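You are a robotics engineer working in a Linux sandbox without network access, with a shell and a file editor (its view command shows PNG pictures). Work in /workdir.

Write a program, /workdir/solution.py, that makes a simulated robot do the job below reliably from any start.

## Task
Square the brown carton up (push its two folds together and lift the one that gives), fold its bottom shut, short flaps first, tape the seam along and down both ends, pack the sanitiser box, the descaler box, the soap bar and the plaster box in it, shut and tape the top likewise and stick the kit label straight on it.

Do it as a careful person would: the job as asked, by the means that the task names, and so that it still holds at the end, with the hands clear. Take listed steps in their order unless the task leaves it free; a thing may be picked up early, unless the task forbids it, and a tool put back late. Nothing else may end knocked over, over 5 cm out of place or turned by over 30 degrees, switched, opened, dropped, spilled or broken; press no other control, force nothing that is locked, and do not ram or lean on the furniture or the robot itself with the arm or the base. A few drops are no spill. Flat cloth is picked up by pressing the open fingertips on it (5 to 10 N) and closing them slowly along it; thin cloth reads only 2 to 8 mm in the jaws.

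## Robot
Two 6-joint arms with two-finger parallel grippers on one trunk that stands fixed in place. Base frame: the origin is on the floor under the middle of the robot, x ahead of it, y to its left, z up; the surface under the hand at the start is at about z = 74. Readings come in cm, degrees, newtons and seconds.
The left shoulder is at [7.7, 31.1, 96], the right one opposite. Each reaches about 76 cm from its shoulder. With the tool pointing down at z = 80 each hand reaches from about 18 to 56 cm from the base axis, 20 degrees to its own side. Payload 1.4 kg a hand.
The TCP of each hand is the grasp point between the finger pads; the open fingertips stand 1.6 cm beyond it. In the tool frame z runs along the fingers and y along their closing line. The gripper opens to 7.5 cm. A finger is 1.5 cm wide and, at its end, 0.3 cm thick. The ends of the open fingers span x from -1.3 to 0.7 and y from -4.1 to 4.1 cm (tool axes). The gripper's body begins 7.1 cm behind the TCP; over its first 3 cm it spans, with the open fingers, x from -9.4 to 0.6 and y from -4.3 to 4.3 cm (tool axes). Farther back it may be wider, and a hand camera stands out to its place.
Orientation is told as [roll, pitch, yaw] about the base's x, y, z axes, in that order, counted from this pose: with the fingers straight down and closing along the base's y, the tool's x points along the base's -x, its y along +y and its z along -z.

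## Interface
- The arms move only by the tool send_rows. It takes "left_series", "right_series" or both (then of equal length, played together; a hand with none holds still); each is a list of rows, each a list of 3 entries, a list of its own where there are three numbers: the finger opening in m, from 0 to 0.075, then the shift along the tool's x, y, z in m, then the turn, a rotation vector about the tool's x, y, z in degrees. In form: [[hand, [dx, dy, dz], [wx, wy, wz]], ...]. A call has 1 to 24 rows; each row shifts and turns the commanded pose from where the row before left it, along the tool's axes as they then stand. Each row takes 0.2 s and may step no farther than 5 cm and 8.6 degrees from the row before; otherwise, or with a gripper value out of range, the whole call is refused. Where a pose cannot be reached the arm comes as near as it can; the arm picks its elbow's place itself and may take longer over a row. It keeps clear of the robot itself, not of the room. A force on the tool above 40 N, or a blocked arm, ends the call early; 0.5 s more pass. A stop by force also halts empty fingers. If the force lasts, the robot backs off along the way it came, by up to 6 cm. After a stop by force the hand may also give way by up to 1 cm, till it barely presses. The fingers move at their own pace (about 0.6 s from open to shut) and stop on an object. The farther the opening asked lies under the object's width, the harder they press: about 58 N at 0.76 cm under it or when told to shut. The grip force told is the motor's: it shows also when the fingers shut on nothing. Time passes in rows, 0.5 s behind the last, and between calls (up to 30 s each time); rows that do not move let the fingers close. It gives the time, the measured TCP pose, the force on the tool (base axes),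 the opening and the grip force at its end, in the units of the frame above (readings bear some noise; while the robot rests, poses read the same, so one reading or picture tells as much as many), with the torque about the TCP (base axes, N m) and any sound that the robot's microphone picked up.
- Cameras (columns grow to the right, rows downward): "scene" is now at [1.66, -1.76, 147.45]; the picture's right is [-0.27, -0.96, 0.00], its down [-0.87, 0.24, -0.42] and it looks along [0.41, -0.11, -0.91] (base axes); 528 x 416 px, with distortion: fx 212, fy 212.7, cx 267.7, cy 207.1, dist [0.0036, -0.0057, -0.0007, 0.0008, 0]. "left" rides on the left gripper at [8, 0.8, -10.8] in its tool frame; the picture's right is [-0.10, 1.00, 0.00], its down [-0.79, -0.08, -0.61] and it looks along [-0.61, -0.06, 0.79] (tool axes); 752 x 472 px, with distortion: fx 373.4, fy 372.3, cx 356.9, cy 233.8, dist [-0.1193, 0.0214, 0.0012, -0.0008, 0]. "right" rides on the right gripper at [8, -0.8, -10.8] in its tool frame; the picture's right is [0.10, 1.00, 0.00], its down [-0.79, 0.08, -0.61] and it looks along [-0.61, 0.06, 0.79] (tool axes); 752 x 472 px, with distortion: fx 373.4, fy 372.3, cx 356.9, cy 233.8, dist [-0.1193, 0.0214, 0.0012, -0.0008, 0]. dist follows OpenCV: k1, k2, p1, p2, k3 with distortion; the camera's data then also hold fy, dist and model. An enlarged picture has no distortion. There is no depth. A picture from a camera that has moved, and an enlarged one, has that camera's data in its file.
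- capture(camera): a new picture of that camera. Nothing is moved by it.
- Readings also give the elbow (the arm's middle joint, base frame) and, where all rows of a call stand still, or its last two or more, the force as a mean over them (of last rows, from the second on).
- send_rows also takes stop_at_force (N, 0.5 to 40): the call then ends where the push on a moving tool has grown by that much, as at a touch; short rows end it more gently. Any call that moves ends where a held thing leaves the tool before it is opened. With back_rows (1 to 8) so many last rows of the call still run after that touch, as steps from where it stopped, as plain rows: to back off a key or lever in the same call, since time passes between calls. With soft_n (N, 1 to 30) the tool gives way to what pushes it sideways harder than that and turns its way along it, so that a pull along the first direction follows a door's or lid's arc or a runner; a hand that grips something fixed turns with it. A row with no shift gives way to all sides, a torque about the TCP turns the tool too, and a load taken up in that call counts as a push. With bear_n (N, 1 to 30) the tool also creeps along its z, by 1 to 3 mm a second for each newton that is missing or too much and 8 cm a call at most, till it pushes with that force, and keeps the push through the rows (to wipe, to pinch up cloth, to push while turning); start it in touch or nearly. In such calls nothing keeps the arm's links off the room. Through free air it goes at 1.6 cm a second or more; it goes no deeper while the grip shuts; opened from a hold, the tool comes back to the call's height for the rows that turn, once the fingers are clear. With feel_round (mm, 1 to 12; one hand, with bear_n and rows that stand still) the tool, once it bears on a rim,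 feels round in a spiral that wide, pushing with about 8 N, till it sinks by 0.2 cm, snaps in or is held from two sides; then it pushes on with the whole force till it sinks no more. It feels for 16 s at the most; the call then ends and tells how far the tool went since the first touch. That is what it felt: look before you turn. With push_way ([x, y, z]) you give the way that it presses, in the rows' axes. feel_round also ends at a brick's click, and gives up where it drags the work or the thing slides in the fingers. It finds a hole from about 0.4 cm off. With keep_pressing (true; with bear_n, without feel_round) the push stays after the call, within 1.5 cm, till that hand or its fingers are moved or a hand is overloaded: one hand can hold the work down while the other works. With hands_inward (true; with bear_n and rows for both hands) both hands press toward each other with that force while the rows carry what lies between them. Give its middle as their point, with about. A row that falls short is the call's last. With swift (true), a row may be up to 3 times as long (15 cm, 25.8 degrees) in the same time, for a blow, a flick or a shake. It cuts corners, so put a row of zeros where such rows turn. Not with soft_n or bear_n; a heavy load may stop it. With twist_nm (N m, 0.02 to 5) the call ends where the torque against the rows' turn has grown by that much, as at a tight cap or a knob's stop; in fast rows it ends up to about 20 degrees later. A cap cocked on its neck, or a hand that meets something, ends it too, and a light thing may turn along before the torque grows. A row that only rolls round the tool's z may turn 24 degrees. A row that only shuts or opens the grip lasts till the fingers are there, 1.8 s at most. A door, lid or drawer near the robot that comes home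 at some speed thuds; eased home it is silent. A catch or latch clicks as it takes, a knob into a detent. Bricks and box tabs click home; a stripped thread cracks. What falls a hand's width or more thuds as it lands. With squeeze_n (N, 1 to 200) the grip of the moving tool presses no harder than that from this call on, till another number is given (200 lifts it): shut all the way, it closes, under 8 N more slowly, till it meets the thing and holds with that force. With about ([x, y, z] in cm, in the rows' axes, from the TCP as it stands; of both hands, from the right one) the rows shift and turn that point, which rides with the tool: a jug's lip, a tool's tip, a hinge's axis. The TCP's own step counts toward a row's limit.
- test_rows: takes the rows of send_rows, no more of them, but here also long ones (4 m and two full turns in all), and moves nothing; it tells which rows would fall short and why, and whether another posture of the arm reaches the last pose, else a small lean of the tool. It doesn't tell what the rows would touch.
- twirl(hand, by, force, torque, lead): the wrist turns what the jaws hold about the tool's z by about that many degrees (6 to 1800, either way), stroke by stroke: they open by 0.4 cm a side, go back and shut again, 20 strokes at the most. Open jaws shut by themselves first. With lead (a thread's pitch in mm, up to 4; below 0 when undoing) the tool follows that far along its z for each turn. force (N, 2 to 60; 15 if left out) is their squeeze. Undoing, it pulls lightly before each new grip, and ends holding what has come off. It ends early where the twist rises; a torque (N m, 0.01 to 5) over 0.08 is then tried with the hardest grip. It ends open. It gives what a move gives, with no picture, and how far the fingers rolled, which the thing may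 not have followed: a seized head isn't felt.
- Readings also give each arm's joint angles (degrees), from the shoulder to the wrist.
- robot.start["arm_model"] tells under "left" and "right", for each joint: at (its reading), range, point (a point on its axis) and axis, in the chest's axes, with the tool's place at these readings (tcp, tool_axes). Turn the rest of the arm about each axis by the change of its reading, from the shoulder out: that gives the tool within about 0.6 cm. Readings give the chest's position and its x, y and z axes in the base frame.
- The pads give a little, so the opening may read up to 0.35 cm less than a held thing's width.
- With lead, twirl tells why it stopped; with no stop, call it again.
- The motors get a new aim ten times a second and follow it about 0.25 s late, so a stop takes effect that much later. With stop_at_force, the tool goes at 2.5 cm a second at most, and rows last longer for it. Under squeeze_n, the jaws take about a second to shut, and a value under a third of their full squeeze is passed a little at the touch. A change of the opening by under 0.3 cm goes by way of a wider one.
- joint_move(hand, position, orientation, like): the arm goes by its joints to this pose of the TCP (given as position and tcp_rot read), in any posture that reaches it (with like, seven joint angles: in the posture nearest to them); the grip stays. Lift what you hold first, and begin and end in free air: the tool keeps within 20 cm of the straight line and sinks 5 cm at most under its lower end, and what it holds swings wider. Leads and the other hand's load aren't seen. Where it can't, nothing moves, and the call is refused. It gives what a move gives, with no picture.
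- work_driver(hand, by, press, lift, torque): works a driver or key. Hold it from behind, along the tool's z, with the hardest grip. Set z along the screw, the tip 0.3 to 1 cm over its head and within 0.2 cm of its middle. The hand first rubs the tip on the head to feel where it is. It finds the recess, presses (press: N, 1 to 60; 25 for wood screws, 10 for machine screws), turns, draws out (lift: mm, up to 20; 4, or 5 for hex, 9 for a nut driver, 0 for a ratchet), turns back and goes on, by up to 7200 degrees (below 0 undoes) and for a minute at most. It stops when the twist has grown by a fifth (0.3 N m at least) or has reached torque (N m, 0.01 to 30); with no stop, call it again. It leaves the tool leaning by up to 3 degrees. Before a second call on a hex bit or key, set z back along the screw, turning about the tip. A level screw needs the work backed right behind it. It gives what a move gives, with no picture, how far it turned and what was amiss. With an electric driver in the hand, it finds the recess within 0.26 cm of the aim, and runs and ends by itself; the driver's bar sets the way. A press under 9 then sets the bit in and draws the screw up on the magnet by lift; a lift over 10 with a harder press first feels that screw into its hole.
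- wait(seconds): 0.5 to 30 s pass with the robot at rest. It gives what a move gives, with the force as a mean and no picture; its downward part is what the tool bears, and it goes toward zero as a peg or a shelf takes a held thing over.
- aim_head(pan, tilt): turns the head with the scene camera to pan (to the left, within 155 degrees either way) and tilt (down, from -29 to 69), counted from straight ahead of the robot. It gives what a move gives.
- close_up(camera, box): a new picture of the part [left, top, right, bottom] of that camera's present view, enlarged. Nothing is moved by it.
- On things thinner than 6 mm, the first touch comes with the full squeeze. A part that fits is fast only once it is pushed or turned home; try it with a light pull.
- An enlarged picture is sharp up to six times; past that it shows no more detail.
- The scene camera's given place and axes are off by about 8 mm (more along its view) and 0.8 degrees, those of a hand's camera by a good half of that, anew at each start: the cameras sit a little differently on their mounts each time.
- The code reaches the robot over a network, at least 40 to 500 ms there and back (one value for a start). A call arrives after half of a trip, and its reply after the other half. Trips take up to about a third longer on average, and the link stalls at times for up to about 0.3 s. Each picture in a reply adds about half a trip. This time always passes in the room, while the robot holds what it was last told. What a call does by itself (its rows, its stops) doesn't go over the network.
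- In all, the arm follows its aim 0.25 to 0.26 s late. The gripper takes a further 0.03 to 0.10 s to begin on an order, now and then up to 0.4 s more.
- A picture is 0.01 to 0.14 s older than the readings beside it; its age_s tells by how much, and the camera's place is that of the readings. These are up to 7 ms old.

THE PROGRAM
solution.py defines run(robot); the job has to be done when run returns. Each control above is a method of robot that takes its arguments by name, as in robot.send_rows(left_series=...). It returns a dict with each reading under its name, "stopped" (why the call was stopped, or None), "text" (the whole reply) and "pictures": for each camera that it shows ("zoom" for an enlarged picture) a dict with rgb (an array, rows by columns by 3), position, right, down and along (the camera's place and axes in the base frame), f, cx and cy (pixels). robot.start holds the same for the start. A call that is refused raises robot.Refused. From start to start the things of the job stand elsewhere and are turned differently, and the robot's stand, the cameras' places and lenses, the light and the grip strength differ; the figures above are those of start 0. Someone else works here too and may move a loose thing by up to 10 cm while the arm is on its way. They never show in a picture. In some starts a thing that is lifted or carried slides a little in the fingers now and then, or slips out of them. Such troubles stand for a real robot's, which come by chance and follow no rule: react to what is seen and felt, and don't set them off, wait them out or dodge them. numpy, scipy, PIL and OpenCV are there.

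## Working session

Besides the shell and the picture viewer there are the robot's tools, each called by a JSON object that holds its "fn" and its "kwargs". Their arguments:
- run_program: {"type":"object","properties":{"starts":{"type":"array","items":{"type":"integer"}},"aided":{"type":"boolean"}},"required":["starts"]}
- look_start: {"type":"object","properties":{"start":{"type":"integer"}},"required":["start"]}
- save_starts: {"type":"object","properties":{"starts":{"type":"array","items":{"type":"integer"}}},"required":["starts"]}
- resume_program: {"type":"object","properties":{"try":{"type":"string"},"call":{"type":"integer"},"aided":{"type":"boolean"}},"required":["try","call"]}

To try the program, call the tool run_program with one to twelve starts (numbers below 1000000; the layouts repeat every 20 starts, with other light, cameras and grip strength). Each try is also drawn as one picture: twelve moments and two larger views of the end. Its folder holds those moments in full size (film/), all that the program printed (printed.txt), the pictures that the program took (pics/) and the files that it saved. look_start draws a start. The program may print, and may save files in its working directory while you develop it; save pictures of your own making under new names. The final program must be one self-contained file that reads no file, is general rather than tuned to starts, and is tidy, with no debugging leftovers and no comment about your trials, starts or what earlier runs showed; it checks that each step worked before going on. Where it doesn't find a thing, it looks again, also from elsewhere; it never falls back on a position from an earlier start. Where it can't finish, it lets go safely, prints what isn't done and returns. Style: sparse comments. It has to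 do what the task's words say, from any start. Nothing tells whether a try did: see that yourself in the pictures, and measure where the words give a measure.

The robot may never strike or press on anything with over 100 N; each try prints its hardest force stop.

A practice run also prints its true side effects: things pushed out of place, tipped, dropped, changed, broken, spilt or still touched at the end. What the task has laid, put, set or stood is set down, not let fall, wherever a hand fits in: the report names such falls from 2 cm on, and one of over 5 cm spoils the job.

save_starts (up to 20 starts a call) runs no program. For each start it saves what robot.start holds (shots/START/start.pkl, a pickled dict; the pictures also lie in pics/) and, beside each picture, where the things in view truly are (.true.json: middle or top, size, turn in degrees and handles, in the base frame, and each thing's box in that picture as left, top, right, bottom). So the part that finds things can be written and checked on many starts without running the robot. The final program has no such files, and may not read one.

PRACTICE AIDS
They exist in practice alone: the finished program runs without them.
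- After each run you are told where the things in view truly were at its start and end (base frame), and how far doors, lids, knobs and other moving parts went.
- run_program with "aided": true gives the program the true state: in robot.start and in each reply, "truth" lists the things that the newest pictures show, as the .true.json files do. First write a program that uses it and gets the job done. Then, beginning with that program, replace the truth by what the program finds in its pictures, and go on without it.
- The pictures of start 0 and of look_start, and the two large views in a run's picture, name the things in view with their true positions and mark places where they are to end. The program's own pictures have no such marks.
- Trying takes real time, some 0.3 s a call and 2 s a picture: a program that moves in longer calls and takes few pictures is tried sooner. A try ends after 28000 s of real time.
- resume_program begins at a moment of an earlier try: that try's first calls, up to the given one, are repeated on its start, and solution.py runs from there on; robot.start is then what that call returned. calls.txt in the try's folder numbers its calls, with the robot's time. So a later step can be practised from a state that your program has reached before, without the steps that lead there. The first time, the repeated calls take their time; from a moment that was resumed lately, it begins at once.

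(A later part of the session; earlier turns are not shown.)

```bash
cd /workdir; cat src/g_tube.py
```

```text
# ---------------------------------------------------------------- from the flat carton to a standing tube

def left_fold(tube):
    return Place(tube(-10 - SHORT * cos(tube.corner), 0), tube.yaw)


def thin(toward, angle):
    """Tool axes that lean over the flat side of the fingers."""
    return lean(toward, angle, Rz(90) @ toward)


class Squarer(Worker):
    """Squares the flat carton up and stands it on its top end."""

    FLAT = Place((46, -19), -92)
    BARE = ('table', 'carton', 'arm')

    def __init__(self, robot):
        super().__init__(robot)
        self.spot = None

    def room(self, points, skip=()):
        """How near points come to the things, the board under the goods included."""
        board = [good.block((-6.3, 6.3), (-4.5, 4.5), (-9, BOARD)) for good in self.board]
        points = np.reshape(points, (-1, 3))
        return min(gaps(np.c_[points, np.zeros(len(points))], board).min(), self.gap(points, skip))

    def inside(self, points):
        """How far the outermost of these points lies behind the table's front edge."""
        return self.edge.local(points)[..., 0].min()

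    def grip_card(self, *names):
        self.move(hold=3, squeeze_n=200, **{name: self.hands[name].goal._replace(grip=0) for name in names})
        self.call('wait', seconds=0.5)
        if not all(0.1 < self.hands[name].opening < 0.6 for name in names):
            raise Trouble('a flap is not in the jaws as it should be')

    def postures(self, flat):
        """For each touch on a carton that lay like this, the tool's freest axes and how free they are."""
        at = left_fold(flat)
        out = (at(16, -2) - self.left.arm.base) * vec(1, 1, 0)
        touches = [(LEFT, [(16.5, -10.2, 0.3), (16, -13.3, 2.2)],
                    [thin(Rz(turn) @ at.v, angle) for turn in (-20, -30) for angle in (50, 44, 39)]),
                   (RIGHT, [(22, -12, 0)], [thin(at.v, angle) for angle in (38, 30)]),
                   (LEFT, [(16, -2, 1)], [lean(out, angle, -out) for angle in (30, 38, 44)]),
                   (RIGHT, [(35.5, -4, 0)], [thin(-at.u, angle) for angle in (20, 10)]),
                   (RIGHT, [(20, -4, 13)], [thin(-at.u, angle) for angle in (18, 28)])]
        for name, spots, options in touches:
            yield max(((min(8, self.ease(name, [tip(at(*spot), R) for spot in spots], self.BARE)), R) for R in options),
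                      key=lambda pair: pair[0])

    def flat_ease(self, flat, least=-10):
        """How freely a flat carton that lay here could be opened."""
        at = left_fold(flat)
        ease = min(8, 5 * self.inside([at(22, -14.5), at(36.5, -4)]),
                   4 * self.room(flat.outline((-17.3, 17.3), (-12.2, 12.2)), self.BARE) + 3)
        postures = self.postures(flat)
        for _ in range(5):
            if ease > least:
                ease = min(ease, next(postures)[0])
        return ease

    def best_flat(self):
        best = (-np.inf, None)
        places = [Place((x, y), yaw) for x in range(36, 53) for y in range(-36, -7, 2) for yaw in range(-115, -69, 5)]
        for cost, place in sorted(((0.12 * norm(place.o - self.FLAT.o) + 0.06 * abs(place.yaw - self.FLAT.yaw), place)
                                   for place in places), key=lambda pair: pair[0]):
            if 8 - cost > best[0]:
                worth = self.flat_ease(self.carton.changed(place), best[0] + cost) - cost
                best = max(best, (worth, place), key=lambda pair: pair[0])
        return self.carton.changed(best[1])

    def lay_out(self):
        """Slides the flat carton to where both hands can work on it."""
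        self.park()
        self.see_flat()
        goal = None
        for stroke in range(6):
            ease = self.flat_ease(self.carton) if abs(wrap(self.carton.yaw - self.FLAT.yaw)) < 26 else -np.inf
            if ease > 4:
                return
            goal = goal or self.best_flat()
            if ease > min(5, self.flat_ease(goal) - 3) - stroke:
                return
            self.slide(goal)
            self.see_flat()
        raise Trouble('the flat carton does not slide into place')

    def slide(self, goal):
        """One stroke toward a place, with two fingertips pressed on the flat carton."""
        flat, skip = self.carton, self.BARE

        def path(bulge):
            return [Place(place.o + bulge * sin(180 * t), place.yaw) for t in np.linspace(0, 1, 13)
                    for place in [flat.toward(goal, t)]]

        def free(bulge):
            gap = [min(self.room(place.outline((-17.3, 17.3), (-12.2, 12.2)), skip), self.inside(place.o) - 8, 2)
                   for place in path(bulge)]
            return min(gap[2:-1]) + np.mean(gap) - 0.03 * norm(bulge)
        places = path(max((vec(x, y, 0) for x in range(-12, 7, 3) for y in range(-9, 10, 3)), key=free))
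        places = [place for place in places if abs(place.yaw - flat.yaw) < 58]
        middle = places[len(places) // 2]

        def ways(name, spot, angle, press=0.0):
            toward = middle(*spot) - self.hands[name].arm.base
            R = lean(vec(*toward[:2], 0) + 25 * self.hands[name].arm.side * Y, angle, -X)
            points = [place(*spot, 0.9) for place in places]
            drags = [0.45 * press * unit(b - a + 1e-9) for a, b in zip(points, points[1:])]
            return [tip(point, R, drag - press * Z, 0) for point, drag in zip(points, [ZERO] + drags)]

        def worth(name, spot, angle):
            track = ways(name, spot, angle)
            return (min(10, self.ease(name, track[::3] + track[-1:], skip), 3 * self.inside([w.p for w in track]) - 3)
                    - 0.08 * angle - 0.25 * norm(middle(*spot) - middle.o + 8 * self.hands[name].arm.side * Y))
        spots = [(a, b) for a in (-14, -10, -6, 2, 6, 10, 14) for b in (-9, -4, 0, 4, 9)]
        best = {name: {spot: max((worth(name, spot, angle), angle) for angle in (20, 30, 42)) for spot in spots}
                for name in HANDS}
        pairs = [(a, b) for a in spots for b in spots if (middle(*a) - middle(*b))[1] > 11
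                 and all((place(*a) - place(*b))[1] > 8 for place in places)]
        pair = max(pairs, key=lambda pair: min(best[LEFT][pair[0]][0], best[RIGHT][pair[1]][0])
                   + 0.2 * (best[LEFT][pair[0]][0] + best[RIGHT][pair[1]][0]))
        tracks = {name: ways(name, spot, best[name][spot][1], 7) for name, spot in zip(HANDS, pair)}
        for name, track in tracks.items():
            self.travel(name, Way(track[0].p + 3 * Z, track[0].R, grip=0))
        self.confirm_carton()
        self.move(step=1, hold=1, **{name: [Way(track[0].p), track[0]] for name, track in tracks.items()})
        self.move(step=1.2, hold=2, **{name: track[1:] for name, track in tracks.items()})
        self.move(step=1.5, **{name: [Way(hand.p), Way(hand.p + 5 * Z)] for name, hand in self.hands.items()})
        self.keep(flat.changed(places[-1]))
        self.park()

    def crack(self):
        """Bends the upper long flap of the bottom end up, so that a finger can pin the one below it."""
        self.lay_out()
        at = left_fold(self.carton)
        _, prying, holding, _, _ = (R for _, R in self.postures(self.carton))
        push, upright = unit(at(16, -2) - at(22, -12)), thin(at.v, 0)

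        def hold(force):
            return tip(at(16, -2, 1.5), holding, -11 * Z - force * push)

        def finger(b, z, R, force=ZERO):
            return tip(at(22, b, z), R, force, 0)

        def lifting(angle):
            along, up = np.interp(angle, (0, 35, 65), (5, 3, 2)), np.interp(angle, (0, 13, 80), (0, 3.5, 7))
            force = along * (push * cos(angle) - Z * sin(angle)) + up * (push * sin(angle) + Z * cos(angle))
            return finger(-5 - 6.8 * cos(angle), 0.4 + 6.8 * sin(angle), prying, force)
        self.travel(LEFT, tip(at(16, -2, 4), holding, grip=0))
        self.travel(RIGHT, finger(-13.9, 1.5, upright), hold=2)
        self.settle(*HANDS)
        self.confirm_carton()
        self.touch(RIGHT, finger(-13.9, -1, upright))
        table = at.local(self.right.fingertip)[2]
        self.move(left=tip(at(16, -2, 1.7), holding), step=1)
        self.move(left=[hold(0), hold(3)], step=0.7)
        for above in 0.3, 0.5:
            self.move(right=[finger(-13.7, table + above, upright), finger(-12.3, table + above, upright, 3 * push)],
                      step=0.5, hold=1)
            edge = at.local(self.right.fingertip)[1]
            if edge > -13.1:
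                break
        if not -13.3 < edge < -11.3:
            raise Trouble("the fingertip has not found the flap's edge")
        self.move(right=finger(edge + 0.4, table + 0.1, prying, 5 * push), step=1)
        self.move(right=[lifting(angle) for angle in (6, 13, 20, 28, 36, 44)], step=0.7)
        self.call('wait', seconds=3)
        self.move(right=finger(-12.5, 3.6, prying), step=1)
        self.move(left=[tip(at(16, -2, 1.5), holding), tip(at(10, 0, 8), holding)],
                  right=finger(-14, 8, thin(at.v, 15)), step=2)
        self.park()
        if self.see_carton(self.carton.changed(flaps={PORT: -25}), flaps={PORT: (-60, 0)}).flaps[PORT] > -14:
            raise Trouble('the flap did not come up')

    def open_up(self):
        """Pins the lower layer, pushes the right fold toward the left one and lifts it."""
        self.park()
        seeing = {'flaps': {PORT: (-60, 0)}, 'corners': (3.5, 25, 50, 70, 90)}
        carton = self.see_carton(**seeing)
        if carton.corner > 45:
            return
        at = left_fold(carton)
        wedge, _, _, low, high = (R for _, R in self.postures(carton))
        push = unit(at(16.5, -9) - at(34, -4))

        def pin(force=ZERO):
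            return tip(at(16.5, -10.2, 0.3), wedge, force - 12 * Z)

        def lifting(angle, effort=1.0):
            up, along = push * sin(angle) + Z * cos(angle), push * cos(angle) - Z * sin(angle)
            force = np.interp(angle, (0, 45, 90), (5, 4, 1)) * along + np.interp(angle, (0, 25, 135), (1, 3, 4)) * up
            point = at(20 + 14 * cos(angle) + np.interp(angle, (0, 60), (0, 0.4)), -4,
                       0.35 + 14 * sin(angle) - np.interp(angle, (0, 15, 90), (0.5, 1, 1.5)))
            R = low if angle < 20 else thin(-at.u, 12) if angle < 70 else high
            return tip(point, R, effort * force, 0)
        if carton.corner < 12:
            first = [tip(at(35.5, -4, 4), low, grip=0), tip(at(35.5, -4, 0.1), low), tip(at(34, -4, 0.1), low, 5 * push)]
        else:
            start = lifting(carton.corner, 0)
            first = [start._replace(p=start.p + 3 * at.u + 2 * Z), start._replace(p=start.p + at.u), start]
        self.travel(LEFT, tip(at(14, -13.3, 8), wedge, grip=0))
        self.travel(RIGHT, first[0])
        self.move(left=tip(at(16, -13.3, 2.2), wedge), right=first[0])
        self.settle(*HANDS)
        self.confirm_carton()
        self.move(left=[tip(at(16.5, -10.2, 1), wedge), pin(10 * Z)], right=first[1], step=1)
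        self.move(left=pin(), step=1)
        self.move(left=pin(-3 * push), right=first[2], step=0.5)
        self.move(right=[lifting(angle) for angle in (10, 25, 45, 65, 85, 97) if angle > carton.corner], step=0.8)
        self.call('wait', seconds=3)
        self.move(right=[lifting(angle, 0) for angle in (90, 75, 60, 45)], step=1)
        self.move(left=[tip(at(16.5, -10.2, 0.6), wedge), tip(at(16, -14, 4), wedge)], step=1)
        self.keep(carton.changed(Place(at(10 + SHORT * cos(62), 0), at.yaw), 62))
        self.park()
        if self.see_carton(**seeing).corner < 45:
            raise Trouble('the carton has not opened')

    def choose_spot(self):
        """Where the carton will stand: in good reach of both hands, with room round it."""
        def worth(spot):
            skip = ('carton', 'gun', 'stand')
            free = min(self.room(spot.outline((-12, 12), (-9, 9)), skip) - 1,
                       self.gap(spot.outline((-14, 4), (-9, 15), 5), skip),
                       self.gap(spot.outline((0, 20), (-4, 4), 8), skip),
                       self.inside(spot(-7.5, 0)))
            return 3 * min(free, 1.5) - 0.3 * norm(spot.o - vec(43, -18, TABLE))
        spots = [Place((x, y), np.interp(y, (-26, -17), (-31, -24))) for x in range(38, 49) for y in range(-27, -14)]
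        self.spot = max(spots, key=worth)

    def stand(self):
        """Takes the tube by its bent flap and stands it, bottom end up, on the spot."""
        self.park()
        standing = self.carton.changed(self.spot, stance=INVERTED)
        guesses = [self.carton, standing if self.carton.stance == LYING else self.carton.changed(stance=LYING)]
        tube = self.see_carton(*guesses, flaps={PORT: (-60, 0)})
        if tube.stance == INVERTED:
            return
        out = Z * cos(tube.flaps[PORT]) - Y * sin(tube.flaps[PORT])
        standing = tube.changed(self.spot, stance=INVERTED)
        corners = (tube.solids().reshape(-1, 3) - tube.middle) @ tube.axes

        def poses(lift):
            between = []
            for t in np.linspace(0, 1, 9):
                place = tube.toward(standing, t)
                R = place.R @ Rx(90 - 90 * t)
                between.append((place(0, 0, lift - (corners @ R[2]).min()), R))
            return [(tube.middle, tube.axes)] + between + [(standing.middle, standing.axes)]
        path = max(map(poses, (2, 4, 6, 9)),
                   key=lambda path: min(1.5, self.room([p + corners @ R.T for p, R in path[2:-2]], ('carton',))))

        def ways(slant, shift):
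            pinch = shift * X + SHORT * vec(cos(tube.corner), sin(tube.corner), 0) + 5.05 * Z + 4.6 * out
            axes = frame(X * sin(slant) - out * cos(slant), -X)
            held = [Way(p + R @ pinch, R @ axes, grip=0) for p, R in path]
            clear = [Way(p + R @ (pinch + 3.5 * out - 5 * axes[:, 2]), R @ axes, grip=4) for p, R in (path[0], path[-1])]
            return clear[:1] + held + clear[1:]
        name, *grasp = max(itertools.product(HANDS, (60, 50, 40, 30, 20, 0), (-3, -6.5)),
                           key=lambda option: self.ease(option[0], ways(*option[1:]), ('carton', 'arm')))
        before, first, *carried, last, after = ways(*grasp)
        self.travel(name, before)
        self.confirm_carton()
        self.go(name, first._replace(grip=4), step=1.5, hold=2)
        self.settle(name)
        self.grip_card(name)
        self.go(name, carried, step=2, hold=2)
        self.settle(name)
        self.go(name, raised(last, -0.4), step=0.7, hold=2)
        self.set_grip(name, 4)
        self.go(name, after, step=1.5)
        self.keep(standing)
        self.park()
        if self.see_carton(standing, tube, flaps={PORT: (-60, 0)}).stance != INVERTED:
            raise Trouble('the tube does not stand')
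```

```bash
cd /workdir; cat src/h_flaps.py
```

```text
# ---------------------------------------------------------------- flaps

class Flap:
    """A flap at the carton's upper end, about one point of its hinge."""

    def __init__(self, carton, side, shift=0.0):
        across, sign = Rz(carton.corner) @ carton.u, 1 if side in (PORT, FAR) else -1
        self.along, offset, drop = (carton.u, SHORT * across, 0) if side % 2 else (across, LONG * carton.u, 0.35)
        self.inward = sign * Rz(-90 if side % 2 else 90) @ self.along
        self.hinge = carton(0, 0, carton.rim - drop) + shift * self.along + sign * offset

    def out(self, angle):
        return self.inward * sin(angle) + Z * cos(angle)

    def normal(self, angle):
        return self.out(angle + 90)

    def point(self, angle, r, gap=0.0):
        return self.hinge + r * self.out(angle) - gap * self.normal(angle)

    def angle(self, fingertip):
        inward, up = (fingertip - self.hinge) @ self.inward, fingertip[2] - self.hinge[2]
        return np.degrees(np.arctan2(inward, up) + np.arcsin(0.5 / max(1, np.hypot(inward, up))))

    def pinch(self, slant, angle, back=0.0, force=ZERO, grip=None, facing=1):
        R = frame(self.along * sin(slant) - self.out(angle) * cos(slant), -facing * self.along)
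        p = self.point(angle, 4.6 + back / 3) - back * R[:, 2]
        return Way(p, R, force, np.cross(self.hinge - p, force), grip)

    def approach(self, axes, angle):
        return [tip(self.point(angle, r, 3), axes(angle), grip=0) for r in (9, 5.3)]

    def stroke(self, axes, start, end):
        return self.approach(axes, start) + [tip(self.point(a, 5.3), axes(a)) for a in np.linspace(start, end, 5)]

    def retreat(self, axes, angle):
        path = ((90, 5.3, 0.5), (75, 5.3, 1.5), (45, 5.3, 3.5), (20, 8, 3)) if angle >= 90 else ((0, 5.3, 2), (-10, 8, 3))
        return [tip(self.point(*at), axes(at[0])) for at in path]


def leaning(along, azimuth, first, last=None):
    """Tool axes for each angle of a flap, with the lean going from a first to a last one."""
    return lambda angle: lean(Rz(azimuth) @ along, np.interp(angle, (10, 70), (first, last or first)), -along)


def steady(R):
    return lambda angle: R


class Folder(Squarer):
    """Folds the flaps of the standing carton, and moves it or turns it over."""

    SHUT = 77
    SLANTS = (0, 0.55), (0.25, 0.5), (0.4, 0.4), (0.2, 0.7), (0.45, 0.6), (0.6, 0.45), (0.8, 0.6), (0.6, 0.9), (0.8, 1.2)

    def true_up(self):
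        """Takes both long flaps and pushes the two folds together, far past square: the walls spring back."""
        self.park()
        seeing = {'flaps': {PORT: (-60, 0), STARBOARD: (-20, 10)}, 'corners': (40, 55, 70, 85, 100)}
        carton = self.see_carton(**seeing)
        if carton.corner > 85:
            return
        sides, bends, end = {LEFT: PORT, RIGHT: STARBOARD}, {LEFT: -22, RIGHT: -10}, 137

        def way(name, slant, place, corner, effort=0.0, back=0.0, grip=None):
            push = -self.hands[name].arm.side * effort * Rz(corner) @ place.v
            angle = carton.flaps[sides[name]] if place is carton else bends[name]
            pinch = Flap(carton.changed(place, corner), sides[name], 0.5).pinch(slant, angle, back, push, grip)
            return pinch._replace(torque=pinch.torque - SHORT * effort * Z)
        first, last = (carton, carton.corner), (self.spot, 90)
        stations = [(carton.toward(self.spot, t), carton.corner + t * (end - carton.corner), 1.5 + 3.5 * t)
                    for t in np.linspace(0.2, 1, 5)]
        slants = {name: self.choose(name, options, lambda slant: [
            way(name, slant, *station) for station in ((*first, 0, 7), first, *stations[::2], (*last, 0, 7))],
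            ('carton', 'arm')) for name, options in ((LEFT, (50, 60, 40)), (RIGHT, (0, 15, -15, 30)))}

        def both(*stations, **options):
            self.move(**{name: [way(name, slants[name], *station) for station in stations] for name in HANDS}, **options)
        for name in HANDS:
            self.travel(name, way(name, slants[name], *first, 0, 7, 4.5))
        self.confirm_carton()
        both((*first, 0, 3.5), step=2)
        self.settle(*HANDS)
        both(first, step=1.5)
        self.settle(*HANDS)
        self.grip_card(*HANDS)
        both(*stations, step=1, hold=1)
        for effort in 6.5, 8, 9.5:
            lags = [hand.goal.p - hand.p for hand in (self.left, self.right)]
            if (lags[0] - lags[1]) @ Rz(end) @ self.spot.v < 1.2:
                break
            both((self.spot, end, effort), step=1, hold=1)
        self.call('wait', seconds=5)
        both((self.spot, (end + 90) / 2, 1), last, step=1, hold=1)
        both((*last, 0, 0, 5), hold=3)
        both((*last, 0, 7), step=2)
        self.keep(carton.changed(self.spot, 90))
        self.park()
        if self.see_carton(**seeing).corner < 83:
            raise Trouble('the carton has not come square')

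    def see_standing(self, **options):
        """Sees the carton, and first brings it back if it has left its spot."""
        self.park()
        for _ in range(3):
            carton = self.see_carton(**options)
            if norm(carton.o - self.spot.o) < 3.5 and abs(wrap(carton.yaw - self.spot.yaw)) < 9:
                return carton
            upright = [side for side in (PORT, FAR, STARBOARD) if abs(carton.flaps[side]) < 35]
            if upright:
                self.drag(upright)
            else:
                self.carry()
        raise Trouble('the carton does not stay on its spot')

    def drag(self, sides):
        """Slides the carton onto its spot by one of these flaps."""
        carton = self.carton

        def ways(side, slant, facing):
            flaps = [Flap(carton.changed(carton.toward(self.spot, t)), side) for t in (0, 0, 0.25, 0.5, 0.75, 1, 1)]
            return [flap.pinch(slant, carton.flaps[side], back, grip=grip, facing=facing)
                    for flap, back, grip in zip(flaps, (7, 0, 0, 0, 0, 0, 7), (4, 4, 0, 0, 0, 0, 4))]
        name, *grasp = max(itertools.product(HANDS, sides, (0, 20, -20, 40, -40, 55), (1, -1)),
                           key=lambda option: self.ease(option[0], ways(*option[1:]), ('carton', 'arm')))
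        before, first, *carried, after = ways(*grasp)
        self.travel(name, before)
        self.confirm_carton()
        self.go(name, first, step=2)
        self.settle(name)
        self.grip_card(name)
        self.go(name, [raised(way, 0.4) for way in carried], step=1.2, hold=2)
        self.set_grip(name, 4)
        self.go(name, after, step=2)
        self.keep(carton.changed(self.spot))
        self.park(name)

    def carry(self, turn=0):
        """Takes the carton between two fingertips, near its top end, and sets it on its spot. Lifted, it turns
        upright with their spin and by its own weight."""
        carton, spot = self.carton, self.spot
        centre = carton.middle + 3.1 * carton.axes[:, 2] * (-1 if carton.stance == INVERTED else 1)
        start, height = Place(centre, carton.yaw), centre[2] - TABLE
        high, low = (17, 8) if turn else (height + 0.4, height)
        path = [(start, high, t) for t in np.linspace(0, 1, 1 + abs(turn) // 45)]
        path += [(start.toward(spot, t), high, 1) for t in (0.5, 1)]
        first, last = (start, height, 0), (spot, low, 1)
        steer = {name: ZERO for name in HANDS}

        def way(name, posture, place, z, t, force=5.0, gap=0.0):
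            (ahead, down), middle, share = posture
            arm, roll = self.hands[name].arm, middle + 1.09 * share * turn * (t - 0.5)
            point, inward = place(0, -arm.side * (7.35 + gap), z), arm.side * place.v
            R = frame(inward + ahead * place.u - down * Z, -X)
            for _ in range(4):
                R = R @ Rz(arm.side * (roll - arm.solve(point - 1.4 * R[:, 2], R)[0][5]))
            return tip(point, R, force * inward + (force > 0) * steer[name], 0)

        def cost(posture):
            return 12 * max(0.1 * norm(posture[0]), norm(posture[0]) - 0.68) + 10 * (1 - posture[2])
        options = [(slant, middle, share) for slant in self.SLANTS for middle in (0, -18, -30, 45, -90, 90)
                   for share in (1, 0.9, 0.8) if abs(middle) + 0.545 * share * abs(turn) < 112]
        postures = {name: prefer(options, cost, lambda posture: self.ease(name, [
            way(name, posture, *station, 0, gap) for station in (first, *path, last)
            for gap in (0, 3)[:1 + (station in (first, last))]], ('carton', 'arm'))) for name in HANDS}

        def both(*stations, **options):
            self.move(**{name: [way(name, postures[name], *station) for station in stations] for name in HANDS}, **options)

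        def level():
            """Two soft arms that press on each other slide apart unless each is pushed back in line."""
            for name, hand in self.hands.items():
                lag = hand.goal.p - hand.p
                steer[name] = np.clip(0.7 * steer[name] + 0.9 * (lag - (lag @ carton.v) * carton.v), -3.5, 3.5)
        for name in HANDS:
            self.travel(name, way(name, postures[name], start, height + 4, 0, 0, 5))
        self.confirm_carton()
        both((*first, 0, 2.5), step=2)
        self.settle(*HANDS)
        both((*first, 0), step=1)
        both(first, step=0.7, hold=2)
        self.rescue = lambda: self.move(step=1, **{
            name: Way(vec(*hand.p[:2], min(hand.p[2], TABLE + 10.5)), force=hand.goal.force)
            for name, hand in self.hands.items()})
        for station in ((start, (height + high) / 2, 0), path[0], *path, (spot, (high + low) / 2, 1), last):
            both(station, step=2 if turn and station[1] == high else 1)
            level()
        self.rescue = None
        both((*last, 0), step=1)
        both((*last, 0, 2.5), (spot, low + 5, 1, 0, 5.5), step=1.5)
        self.keep(Carton(UPRIGHT, (*spot.o[:2], spot.yaw, 90, 0, 0, 0, 0)) if turn else carton.changed(spot))
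        self.park()

    def turn_over(self):
        turns = {INVERTED: 180, FACING: 90, AVERTED: -90, UPRIGHT: 0}
        self.park()
        for _ in range(3):
            guesses = [Carton(stance, (*self.carton.values[:3], 90, *[90 * (stance == INVERTED)] * 4)) for stance in turns]
            stance = self.see_carton(*guesses, by_tape=True).stance
            if stance == UPRIGHT:
                return
            self.carry(turns[stance])
        raise Trouble('the carton has not turned over')

    @contextlib.contextmanager
    def holding(self, name, side, bent):
        """Holds the carton by one flap, and gives the way that does so against a force."""
        flap, angle = Flap(self.carton, side, 2 if side == PORT else -1), self.carton.flaps[side]
        pinch, slants = flap.pinch, (40, 50, 60) if side == PORT else (20, 30, 40, 50)
        slant = self.choose(name, slants, lambda slant: [pinch(slant, angle, 7), pinch(slant, bent)], ('carton', 'arm'))
        self.travel(name, pinch(slant, angle, 7, grip=4))
        self.confirm_carton()
        self.go(name, pinch(slant, angle), step=2)
        self.settle(name)
        self.grip_card(name)
        self.go(name, pinch(slant, bent, force=-5 * Z), step=1)
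        self.refit(self.carton.changed(flaps={side: bent}))
        yield lambda force: pinch(slant, bent, force=force - 5 * Z)
        self.park(OTHER[name])
        self.go(name, pinch(slant, bent))
        self.set_grip(name, 4)
        self.go(name, pinch(slant, bent, 7), step=2)
        self.park(name)

    def press(self, name, flap, axes, angle, end, force, brace, r=5.3):
        """Bends a flap stage by stage, harder where it lags, while the other hand takes up the push."""
        steer = 0.0
        for _ in range(12):
            goal, way = min(angle + 24, end), min(90, angle + 14)
            point = flap.point(goal, np.interp(goal, (90, 130), (r, r - 1)), 0.5) + steer * flap.along
            self.move(step=0.6, **{name: tip(point, axes(goal), force * flap.normal(way)),
                                   OTHER[name]: brace(force * cos(way))})
            now = flap.angle(self.hands[name].fingertip)
            if now > end - 5 or 136 < now < angle + 1:
                return
            steer = np.clip(0.7 * steer - 0.6 * (self.hands[name].fingertip - flap.hinge) @ flap.along, -2, 2)
            if now < min(angle + 10, end):
                force += 1.2
            angle = max(now, angle)
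        if angle < end - 20:
            raise Trouble('a flap does not give')

    def fold(self, name, flap, options, start, end, hold, force=4.5, seconds=5):
        axes = self.choose(name, options, lambda axes: flap.stroke(axes, start, end), ('carton', 'arm'))
        above, behind = flap.approach(axes, start)
        self.travel(name, above)
        self.go(name, behind, step=2)
        self.settle(name)
        self.go(name, tip(flap.point(start, 5.3, 0.5), axes(start)), step=1)
        self.press(name, flap, axes, start if start < -25 else max(0, start), end, force,
                   lambda push: hold(-push * flap.inward))
        self.call('wait', seconds=seconds)
        self.go(name, flap.retreat(axes, end), step=1.5)

    def splay(self):
        """Bends the near flap outward, to make room for the hand in the carton."""
        ranges = {NEAR: (-100, 100), FAR: (-15, 15)}
        carton = self.see_standing(flaps=ranges)
        if carton.flaps[NEAR] < -55:
            return
        with self.holding(RIGHT, FAR, 0) as hold:
            flap = Flap(self.carton, NEAR, 1)
            flap.inward = -flap.inward
            options = [leaning(-carton.v, azimuth, first, last) for last in (20, 28, 35)
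                       for azimuth, first in ((10, 30), (20, 38), (30, 45))]
            self.fold(LEFT, flap, options, -carton.flaps[NEAR], 110,
                      lambda force: hold(force / 2 - 4 * Z))
            self.keep(self.carton.changed(flaps={NEAR: -72}))
        if self.see_carton(flaps=ranges).flaps[NEAR] > -55:
            raise Trouble('the near flap has not bent outward')

    def raise_flap(self, flap, start, hold):
        """Brings a splayed flap back up, with the side of the fingers against its edge."""
        def edge(R, angle, gap=0.5, force=0.0, depth=2.2):
            ahead = R[:, 1] * np.sign(R[:, 1] @ flap.inward)
            return tip(flap.point(angle, FLAP) + depth * R[:, 2] - gap * ahead, R, force * ahead, 0)

        def ways(R):
            return [edge(R, start, 3, 0, -3), edge(R, start, 2.5)] + [edge(R, angle, 0.5, 4.5)
                                                                     for angle in np.linspace(start, -15, 5)]
        R = self.choose(LEFT, [thin(Rz(azimuth) @ flap.inward, slant) for azimuth in (-12, -25) for slant in (32, 25, 40)],
                        ways, ('carton', 'arm'))
        above, behind, *rising = ways(R)
        self.travel(LEFT, above)
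        self.move(left=behind, step=2)
        self.settle(LEFT)
        self.move(left=rising, right=hold(-3 * flap.inward), step=0.7, hold=1)
        self.press(LEFT, flap, steady(R), -15, 30, 4.5, lambda push: hold(-push * flap.inward))
        self.move(left=flap.retreat(steady(R), 30), step=1.5)
        self.keep(self.carton.changed(flaps={NEAR: 0}))

    def start_near_flap(self):
        """Bends the near flap halfway in; from then on it keeps the walls square."""
        ranges = {NEAR: (-100, 100), PORT: (-50, 10), FAR: (-15, 15)}
        carton = self.see_standing(flaps=ranges)
        angle, u = carton.flaps[NEAR], carton.u
        if angle > 30:
            return
        with self.holding(RIGHT, FAR, 0) as hold:
            if angle < -25:
                self.raise_flap(Flap(self.carton, NEAR, 1), angle, hold)
            self.fold(LEFT, Flap(self.carton, NEAR), [leaning(u, -15, 52, 40), leaning(u, -25, 55, 45)], -5, 125, hold)
            self.keep(self.carton.changed(flaps={NEAR: 70}))
        if self.see_carton(flaps=ranges).flaps[NEAR] < 30:
            raise Trouble('the near flap has not bent inward')

    def shut_short_flaps(self):
        """Bends both short flaps far down into the carton, so that they spring back no more than level."""
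        ranges = {NEAR: (-100, 100), PORT: (-50, 10), FAR: (-15, 100)}
        carton = self.see_standing(flaps=ranges)
        far, u = carton.flaps[FAR], carton.u
        with self.holding(LEFT, PORT, -30 if carton.stance == INVERTED else -15) as hold:
            self.fold(RIGHT, Flap(self.carton, NEAR), [leaning(u, 15, 15)], 60, 150, hold, seconds=12)
            self.keep(self.carton.changed(flaps={NEAR: 88}))
            if far < self.SHUT:
                options = [leaning(u, azimuth, slant, 24) for slant, azimuth in ((30, 0), (38, 8), (45, 12), (52, 15))]
                self.fold(RIGHT, Flap(self.carton, FAR), options, far - 10, 150, hold, seconds=12)
                self.keep(self.carton.changed(flaps={FAR: 88}))
        if min(self.see_carton(flaps=ranges).flaps[[NEAR, FAR]]) < self.SHUT:
            raise Trouble('a short flap stands too high')

    def bend_long_flap(self, name):
        """Bends the long flap on this hand's side down, with the other hand against the opposite wall."""
        other, ranges = OTHER[name], {PORT: (-50, 80), STARBOARD: (-20, 80)}
        carton = self.see_standing(flaps=ranges)
        u, v, sides = carton.u, carton.v, {LEFT: PORT, RIGHT: STARBOARD}
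        flap, opposite = Flap(carton, sides[name], -2), Flap(carton, sides[other], -2)
        start = carton.flaps[sides[name]] - 10
        if start > 28:
            return
        options = {LEFT: [frame(-k * v + j * u - Z, -u) for k, j in ((0.6, 0.7), (0.7, 1), (0.9, 1.3))],
                   RIGHT: [frame(0.6 * v + 0.25 * u - Z, -X)]}

        def wall(R, force=0.0, gap=0.6, z=-1.2):
            return tip(opposite.point(0, z, gap), R, force * opposite.inward, 0)
        axes = self.choose(name, map(steady, options[name]), lambda axes: flap.stroke(axes, start, 90), ('carton', 'arm'))
        R = self.choose(other, options[other], lambda R: [wall(R, 0, 5, 7), wall(R)], ('carton', 'arm'))
        above, behind = flap.approach(axes, start)
        self.travel(name, above)
        self.travel(other, wall(R, 0, 6, 8))
        self.confirm_carton()
        self.move(step=2, **{name: behind, other: wall(R, 0, 4)})
        self.settle(*HANDS)
        self.move(step=1, **{name: tip(flap.point(start, 5.3, 0.5), axes(0)), other: wall(R)})
        self.press(name, flap, axes, start + 15, 90, 6.5, lambda push: wall(R, push), r=5.8)
        self.call('wait', seconds=3)
        self.move(step=1.5, **{name: flap.retreat(axes, 90), other: [wall(R, 0, 4)] * 3 + [wall(R, 0, 6, 7)]})
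        self.keep(carton.changed(flaps={sides[name]: 52}))
        self.park()
        if self.see_carton(flaps=ranges).flaps[sides[name]] < 38:
            raise Trouble('a long flap has not bent down')
```

```bash
cd /workdir; cat src/i_tape.py; cat tools/dry.py; cat tools/log.sh
```

```text
# ---------------------------------------------------------------- taping

class Grasp(namedtuple('Grasp', 'p R')):
    """The tool's pose in the axes of the gun that it holds."""

    WEIGHT = 4.5 * Z

    def lying(self, place, z=0.0, load=0, grip=None):
        return Way(place(0, 0, GUN_HEIGHT + z) + place.R @ self.p, place.R @ self.R, load * self.WEIGHT,
                   load * np.cross(7 * place.u, self.WEIGHT), grip)

    def rolling(self, roller, along, pitch, force=ZERO):
        """The way that has the roller at a point, with the gun pitched down ahead by this angle."""
        axes = frame(np.cross(along, Z), along * cos(pitch) - Z * sin(pitch))
        arm = axes @ (GUN_ROLLER - self.p)
        return Way(roller - arm, axes @ self.R, force + self.WEIGHT,
                   np.cross(arm, force) + np.cross(6 * axes[:, 0], self.WEIGHT))

    def points(self, hand, points):
        """Where points of the gun are, by the hand's readings."""
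        return hand.p + (points - self.p) @ self.R @ hand.R.T

    def balls(self):
        balls = np.array([(-3.5, 0, 0, 2), (1, 0, 0, 2), (12.7, 2.6, 0, 5.6), (19, -0.5, 0, 3), (23, -2.5, 0, 2.6)])
        return np.c_[(balls[:, :3] - self.p) @ self.R, balls[:, 3]]


SHIFTING = Grasp(vec(2, 0, -0.7), lean(X, 10, -X))
TAPING = Grasp(vec(4, 0, -0.7), lean(X, 25, X))


class Taper(Folder):
    """Tapes the seam with the gun in the right hand, while the left one holds the long flaps down."""

    STEEP, SHALLOW, PUSH = 70, 44, 7.5

    def __init__(self, robot):
        super().__init__(robot)
        self.home = None

    def gun_ease(self, place, grasp):
        ways = [grasp.lying(place, z, grip=5) for z in (0, 10 if grasp is TAPING else 6)]
        return self.ease(RIGHT, ways, ('table', 'gun', 'arm'))

    def choose_rest(self):
        """A place for the gun from which it can be taken the right way round for taping."""
        zone = [self.spot.block((-14, 17), (-13, 10), (0, 9))]

        def free(place):
            outline = np.vstack([place.outline((-6.2, 7), (-1.5, 1.5), 3), place.outline((7, 24.6), (-4.6, 8), 3)])
            return min(gaps(np.c_[outline, np.zeros(len(outline))], zone).min(), self.gap(outline, ('gun', 'stand')) - 2,
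                       self.inside(place(2, 0)) - 3, 3) - 0.1 * norm(place.o - self.gun.o) - 0.02 * place.yaw
        places = [Place((x, y), yaw) for x in range(26, 51, 3) for y in range(-72, -41, 3) for yaw in range(20, 101, 10)]
        return max(sorted(places, key=free)[-250:], key=lambda place: 3 * free(place) + min(
            10, self.gun_ease(place, SHIFTING), self.gun_ease(place, TAPING)))

    def take_gun(self, grasp, height):
        gun = self.gun
        self.travel(RIGHT, grasp.lying(gun, 8, grip=5))
        self.confirm('tape gun', find_gun, gun, vec(20, 20, 0))
        self.move(right=grasp.lying(gun, 5))
        self.settle(RIGHT)
        self.move(right=grasp.lying(gun), step=1.5)
        self.settle(RIGHT)
        self.set_grip(RIGHT, 0, squeeze_n=200)
        if not 1.7 < self.right.opening < 2.8:
            raise Trouble("the gun's handle is not in the jaws")
        del self.things['gun']
        self.loads[RIGHT] = grasp.balls()
        self.rescue = lambda: self.put_gun(grasp, gun)
        self.move(right=grasp.lying(gun, height, 1), step=1.5, hold=1)

    def put_gun(self, grasp, place):
        if self.right.opening > 1.2:
            height = np.clip(self.right.goal.p[2] - grasp.lying(place).p[2], 3, 12)
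            self.travel(RIGHT, grasp.lying(place, height, 1), ('table',) * int(height < 5), step=2)
            self.move(right=grasp.lying(place, 2, 1), step=1.5)
            self.settle(RIGHT)
            self.move(right=[grasp.lying(place, 0, 1), grasp.lying(place)], step=0.7, hold=1)
            self.set_grip(RIGHT, 5)
            self.move(right=grasp.lying(place, 8))
        self.rescue, self.loads[RIGHT] = None, self.loads[RIGHT][:0]
        self.keep_gun(place)
        self.park(RIGHT)

    def shift_gun(self, place):
        self.take_gun(SHIFTING, 3)
        self.put_gun(SHIFTING, place)
        if norm(self.see_gun().o - place.o) > 2.5 or abs(wrap(self.gun.yaw - place.yaw)) > 12:
            raise Trouble('the gun does not lie where it should')

    def ready_gun(self):
        self.park()
        if self.gun_ease(self.see_gun(), TAPING) < 4:
            self.home = self.home or self.gun
            self.shift_gun(self.choose_rest())

    def return_gun(self):
        if self.home:
            self.park()
            self.see_gun()
            if norm(self.gun.o - self.home.o) > 2.5 or abs(wrap(self.gun.yaw - self.home.yaw)) > 12:
                self.shift_gun(self.home)

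    def hold_flaps(self):
        """Presses both long flaps shut, one finger on each."""
        carton = self.carton

        def fingers(posture, z, force=0.0):
            a, slant = posture
            way = Rz(2 * a - 11) @ carton.u
            return tip(carton(a, 0.4, carton.top + 0.3 + z), lean(way, slant + 1.7 * z, -way), -force * Z, 6)
        # The fingertips' pads grip the card only while the fingers lean less than about 40 degrees.
        posture = max(itertools.product((-7, -6, -7.8, -5), (33, 35, 37, 39)), key=lambda posture: min(
            5, self.ease(LEFT, [fingers(posture, z) for z in (0, 3, 8)], ('carton', 'arm'))))
        self.travel(LEFT, fingers(posture, 8))
        self.confirm_carton()
        self.move(left=fingers(posture, 6))
        self.settle(LEFT)
        self.move(left=[fingers(posture, 3, 3), fingers(posture, 0, 13)], step=1, hold=2)
        self.keep(carton.changed(flaps=enumerate([90] * 4)))

    def change_hold(self):
        """Takes the left hand out of the gun's way, to the edge of its own flap."""
        carton = self.carton

        def finger(posture, z, force=0.0):
            a, ahead, across = posture
            R = frame(ahead * carton.u - (across + 0.03 * z) * carton.v - Z, -carton.u)
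            return tip(carton(a, 5, carton.top + z), R, -force * Z, 0)
        posture = max([(a, *slant) for slant in ((0.45, 0.62), (0.55, 0.62), (0.6, 0.75), (0.8, 1)) for a in (-2, -4, -6)],
                      key=lambda posture: min(5, self.ease(LEFT, [finger(posture, z) for z in (0, 3)], ('carton', 'arm'))))
        p, leaning_more = self.left.goal.p, rot(-8 * unit(np.cross(Z, self.left.goal.R[:, 2]))) @ self.left.goal.R
        self.move(left=[Way(p), Way(p + 2 * Z - carton.u, leaning_more), Way(p + 3 * Z + 6 * carton.v)], step=1.5)
        self.left.most_lead = Hand.MOST_LEAD
        self.move(left=[finger(posture, 3), finger(posture, 0), finger(posture, 0, 12.5)], step=1.5, hold=1)

    def sight_gun(self):
        """The grasp as it shows: the gun droops in the jaws, which takes its roller to one side."""
        view = self.look(TAPING.points(self.right, GUN_WEB[0]), vec(10, 10, 6))
        tape = view.tint((*TAPE[:2], 0.1, 2, 9)) * np.minimum(view.saturation, 0.7)

        def contrast(grasp):
            return np.mean([sign * view.sample(tape, grasp.points(self.right, GUN_WEB + side * (2.4 - sign * by) * Z))
                            for side in (-1, 1) for sign in (-1, 1) for by in (0.15, 0.4, 0.7)])
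        grasp = max((TAPING._replace(R=Ry(droop) @ TAPING.R) for droop in np.arange(-6, 16, 0.25)), key=contrast)
        if contrast(grasp) < 0.06:
            raise Trouble("the gun's tape does not show where it should")
        return grasp

    def run_tape(self):
        """Rolls a strip up the far wall, along the seam and down the near wall; tells if it sounded unbroken."""
        carton, steep, shallow, push = self.carton, self.STEEP, self.SHALLOW, self.PUSH
        u = carton.u
        self.travel(RIGHT, TAPING.rolling(carton(15.5, 0, carton.top + 2), u, steep), step=2, hold=2)
        grasp = self.sight_gun()
        self.hold_flaps()

        def roll(*stations, step=0.6, hold=0):
            self.move(right=[grasp.rolling(carton(a, 0, carton.top + z), u, pitch, along * u + up * Z)
                             for a, z, pitch, along, up in stations], step=step, hold=hold)
            a, _, z = carton.local(grasp.points(self.right, GUN_ROLLER))
            return a, z - carton.top
        roll((14.5, -3, steep, 0, 0), (13, -4.2, steep, 0, 0), step=1.5, hold=2)
        self.settle(RIGHT)
        self.sounds = ''
        far = np.clip(roll((11.4, -4.2, steep, 0, 0), (11.4, -4.2, steep, -push, 0), step=0.5, hold=3)[0], 9, 13.5)
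        far = min(far, roll((far, -1, steep, -push, 1.2), step=0.4)[0])
        for z in np.arange(-0.4, 4, 0.6):
            a, level = roll((far, z, steep, -2.5, 1), hold=1)
            if a < far - 0.8:
                break
        started = 'rip' in self.sounds
        a, level = roll((min(a, far - 2.2), level, steep, 0, -push), hold=1)
        level = np.clip(roll((min(a - 0.5, far - 5), level, steep, 0, -push), hold=1)[1], -1, 3.5)
        self.change_hold()
        level = np.clip(roll((far - 13, level, 55, 0, -push), (far - 20, level, shallow, 0, -push))[1], -1, 3.5)
        for a in far - np.arange(20.7, 27, 0.6):
            z = roll((a, level, shallow, 0, -3.5), hold=1)[1]
            if z < level - 0.7:
                break
        else:
            raise Trouble('the roller has not come to the near edge')
        near, z = a - 1.2, min(z, level - 1.8)
        near = roll((near, z, shallow, 2, -1), (near, z, shallow, push, 0), hold=2)[0]
        roll((near, level - 6, shallow, push, -1.2), step=0.4, hold=2)
        unbroken = started and 'snap' not in self.sounds
        roll((near, level - 6, shallow + 10, push, -1.2), hold=1)
        roll((near - 2, level - 5, shallow + 6, 0, 0), (near - 3, 5, 60, 0, 0), step=1)
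        return unbroken

    def seam_taped(self):
        """Whether the strip shows on both flaps all along the seam, and on the near wall."""
        fit = CartonFit(self.look(self.carton.middle, vec(13, 13, 8)))
        tail, length, _ = (fit.taped(self.carton, points) for points, _ in self.carton.seam(1))
        return tail[:3].all() and length.sum() >= len(length) - 1

    def tape(self):
        self.ready_gun()
        ranges = {PORT: (30, 90), STARBOARD: (30, 90)}
        self.see_standing(flaps=ranges)
        gun = self.gun
        self.take_gun(TAPING, 12)
        unbroken = self.run_tape()
        self.move(left=[Way(self.left.goal.p), Way(self.left.goal.p + 4 * Z + 7 * self.carton.v)], step=1.5)
        self.park(LEFT)
        self.put_gun(TAPING, gun)
        if min(self.see_carton(flaps=ranges).flaps[[PORT, STARBOARD]]) < 75 or not self.seam_taped():
            raise Trouble('the strip has a gap')
        if not unbroken and self.attempt < 3:
            raise Trouble('the strip may not have stuck to the far wall')
# dry.py starts... : runs the whole plan with ideal arms and true places; prints tight spots
import sys,pickle,os,json,glob,time,traceback,numpy as np
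sys.path.insert(0,'/workdir/dev'); import dbg
S=dbg.load(); globals().update({k:v for k,v in S.__dict__.items() if not k.startswith('__')})
LAY=pickle.load(open('/workdir/dev/layouts.pkl','rb')); LAST=int(os.environ.get('LAST',99)); FIRST=int(os.environ.get('FIRST',0))
class Robot:
    Refused=RuntimeError
    def __init__(s,st): s.start=st
    def send_rows(s,left_series=None,right_series=None,**k):
        for g,d,w in (left_series or [])+(right_series or []): assert norm(d)<=.05 and norm(w)<=8.6 and 0<=g<=.075,(g,d,w)
        return dict(text='',stopped=None)
    def __getattr__(s,n): return lambda **k:dict(text='')
points=Grasp.points
class Dry(Packer):
    def survey(s):
        T=s.T; s.move(**{n:h.swing(s.PARK[n]) for n,h in s.hands.items()})
        y=T['C']['yaw']; s.keep(Carton(LYING,(*(vec(*T['C']['centre'])+7.17*Rz(y)@X)[:2],y,3.5,0,0,0,0)))
        g=T['red tape gun']; s.keep_gun(Place(g['handles'][0],g['yaw'])); l=T['kit label']; s.label=Place(l['centre'],l['yaw']+90); s.see_label()
        s.board=[s.keep_good(Good(n,T[n]['centre'],T[n]['yaw'],BOARD)) for n in GOODS]
        L=LAY[s.k]; s.edge=Place(*L['edge']); s.things['wall']=[Place((60,s.gun.o[1]-27),-90).block((0,30),(-80,80),(0,120))]
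        lf=Place(*L['leaflet']); ax=lf.R@Ry(22); s.things['leaflet']=[Block(lf.o+ax@vec(5,0,15),ax,vec(5,22.5,16))]
    def seek(s,what,find,half,last=None,views=()): return last
    def see_carton(s,*guesses,flaps=(),corners=(),by_tape=0):
        c=s.carton
        if s.stepname=='crack': c=c.changed(flaps={PORT:-25})
        return s.keep(c)
    def refit(s,c,flaps=()): return s.keep(c)
    def confirm(s,*a): pass
    def grip_card(s,*n): s.move(hold=3,**{k:s.hands[k].goal._replace(grip=0) for k in n})
    def touch(s,n,way,force=6): s.move(**{n:raised(way,1.2)}); return True
    def confirm_carton(s): pass
    def sight_gun(s): return TAPING
    def seam_taped(s): s.attempt=3; return True
    def packed(s,n): return n not in s.things
    def take_good(s,n,good,*g): s.width=good.size[1]; super().take_good(n,good,*g)
    def take_gun(s,*a): s.width=2.17; super().take_gun(*a)
    def travel(s,n,way,skip=(),**o):
        s.skip=skip; super().travel(n,way,skip,**o); s.skip=None
    def play(s,plans,**o):
        super().play(plans,**o); s.rows+=len(next(iter(plans.values())))
        for n,pl in plans.items():
            h=s.hands[n]; w=pl[-1][0]; h.p,h.R=w.p,w.R; h.q=h.arm.solve(w.p,w.R)[0]; h.opening=max(w.grip,s.width if w.grip==0 and (len(s.loads[n]) or any(f.name.startswith("take") for f in traceback.extract_stack(limit=5)) or h.opening>1 and sys._getframe(2).f_code.co_name.startswith(('take','go'))) else 0)
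            if any(f.name=='roll' for f in traceback.extract_stack(limit=6)) and s.carton.local(points(TAPING,h,GUN_ROLLER))[0]<-11.5: h.p=h.p-Z
            if n==RIGHT and any(f.name=='roll' for f in traceback.extract_stack(limit=6)) and s.carton.local(points(TAPING,h,GUN_ROLLER))[2]>s.carton.top+1 and w.force@s.carton.u<-1: h.p=h.p-2*s.carton.u
            qs,rooms=zip(*[h.arm.solve(e[0].p,e[0].R) for e in pl]); by=[f.name for f in traceback.extract_stack() if '/src/' in f.filename and f.name not in('move','go','play','insist','set_grip','both','roll')][-2:] or ['']
            def note(what,v): key=(s.stepname,'/'.join(b for b in by if b!=s.stepname),n[0],what); s.notes[key]=min(v,s.notes.get(key,99))
            if min(rooms)<1: note('room',min(rooms))
            keys=[k for k,b in s.things.items() for _ in b]+['arm']; g=s.clearance(n,qs,max(w.grip,h.opening))
            for k,v in zip(keys,g):
                trav=s.skip is not None and k not in s.skip
                if k=='stand' and v<0 or k=='arm' and v<-2.5 and len(plans)==1 or k not in('stand','arm') and v<((1.5 if k=='carton' else .5) if trav else -9 if k in('carton','table') or by[-1].startswith(('take','put','stick')) and k not in('wall','leaflet') else .3): note(k,v)
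        return True
def make(k):
    s=Dry(Robot(pickle.load(open(f'/workdir/shots/{k}/start.pkl','rb')))); s.T,s.k,s.notes,s.skip,s.width,s.rows,s.stepname=LAY[k]['T'],k,{},None,0,0,''; return s
def one(k):
    s=make(k); t0=time.time(); slides=[]; miss=0
    rel=[]; pg=s.put_good; s.put_good=lambda n,g,*a:(rel.append(f'{n[0]}{a[1]}:{g.o[0]:.0f},{g.o[1]:.0f}'),pg(n,g,*a))
    sl=s.slide; s.slide=lambda g:(slides.append((g.o[:2].round().tolist(),g.yaw)),sl(g))
    for i,step in enumerate([x for _,p in plan(s) for x in p][:LAST+1]):
        s.stepname=step[0].__name__
        if i==FIRST: s.notes={}
        try: step[0](*step[1:])
        except Trouble as t: print(k,'TROUBLE',i,s.stepname,t,[f.name for f in traceback.extract_tb(t.__traceback__)][1:-2]); break
    print(k,'spot',s.spot.o[:2],round(s.spot.yaw),'slides',len(slides),slides[:1],*rel,f'{time.time()-t0:.0f}s',*(['guessed',miss] if miss else []))
    if s.notes: print('    ','; '.join(f"{' '.join(filter(None,key))} {v:.1f}" for key,v in s.notes.items()))
if __name__=='__main__':
    for k in sys.argv[1:]: one(int(k))
#!/bin/bash
# log.sh [n]: logs of the last n runs
for d in $(ls -d /workdir/runs/* | tail -${1:-1}); do echo "## $(basename $d)"; grep -v -e "${X:-^$}" $d/log.txt | sed 's/  */ /g;s/\[ /[/g;s/ \]/]/g;s/None/-/g'; done
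```

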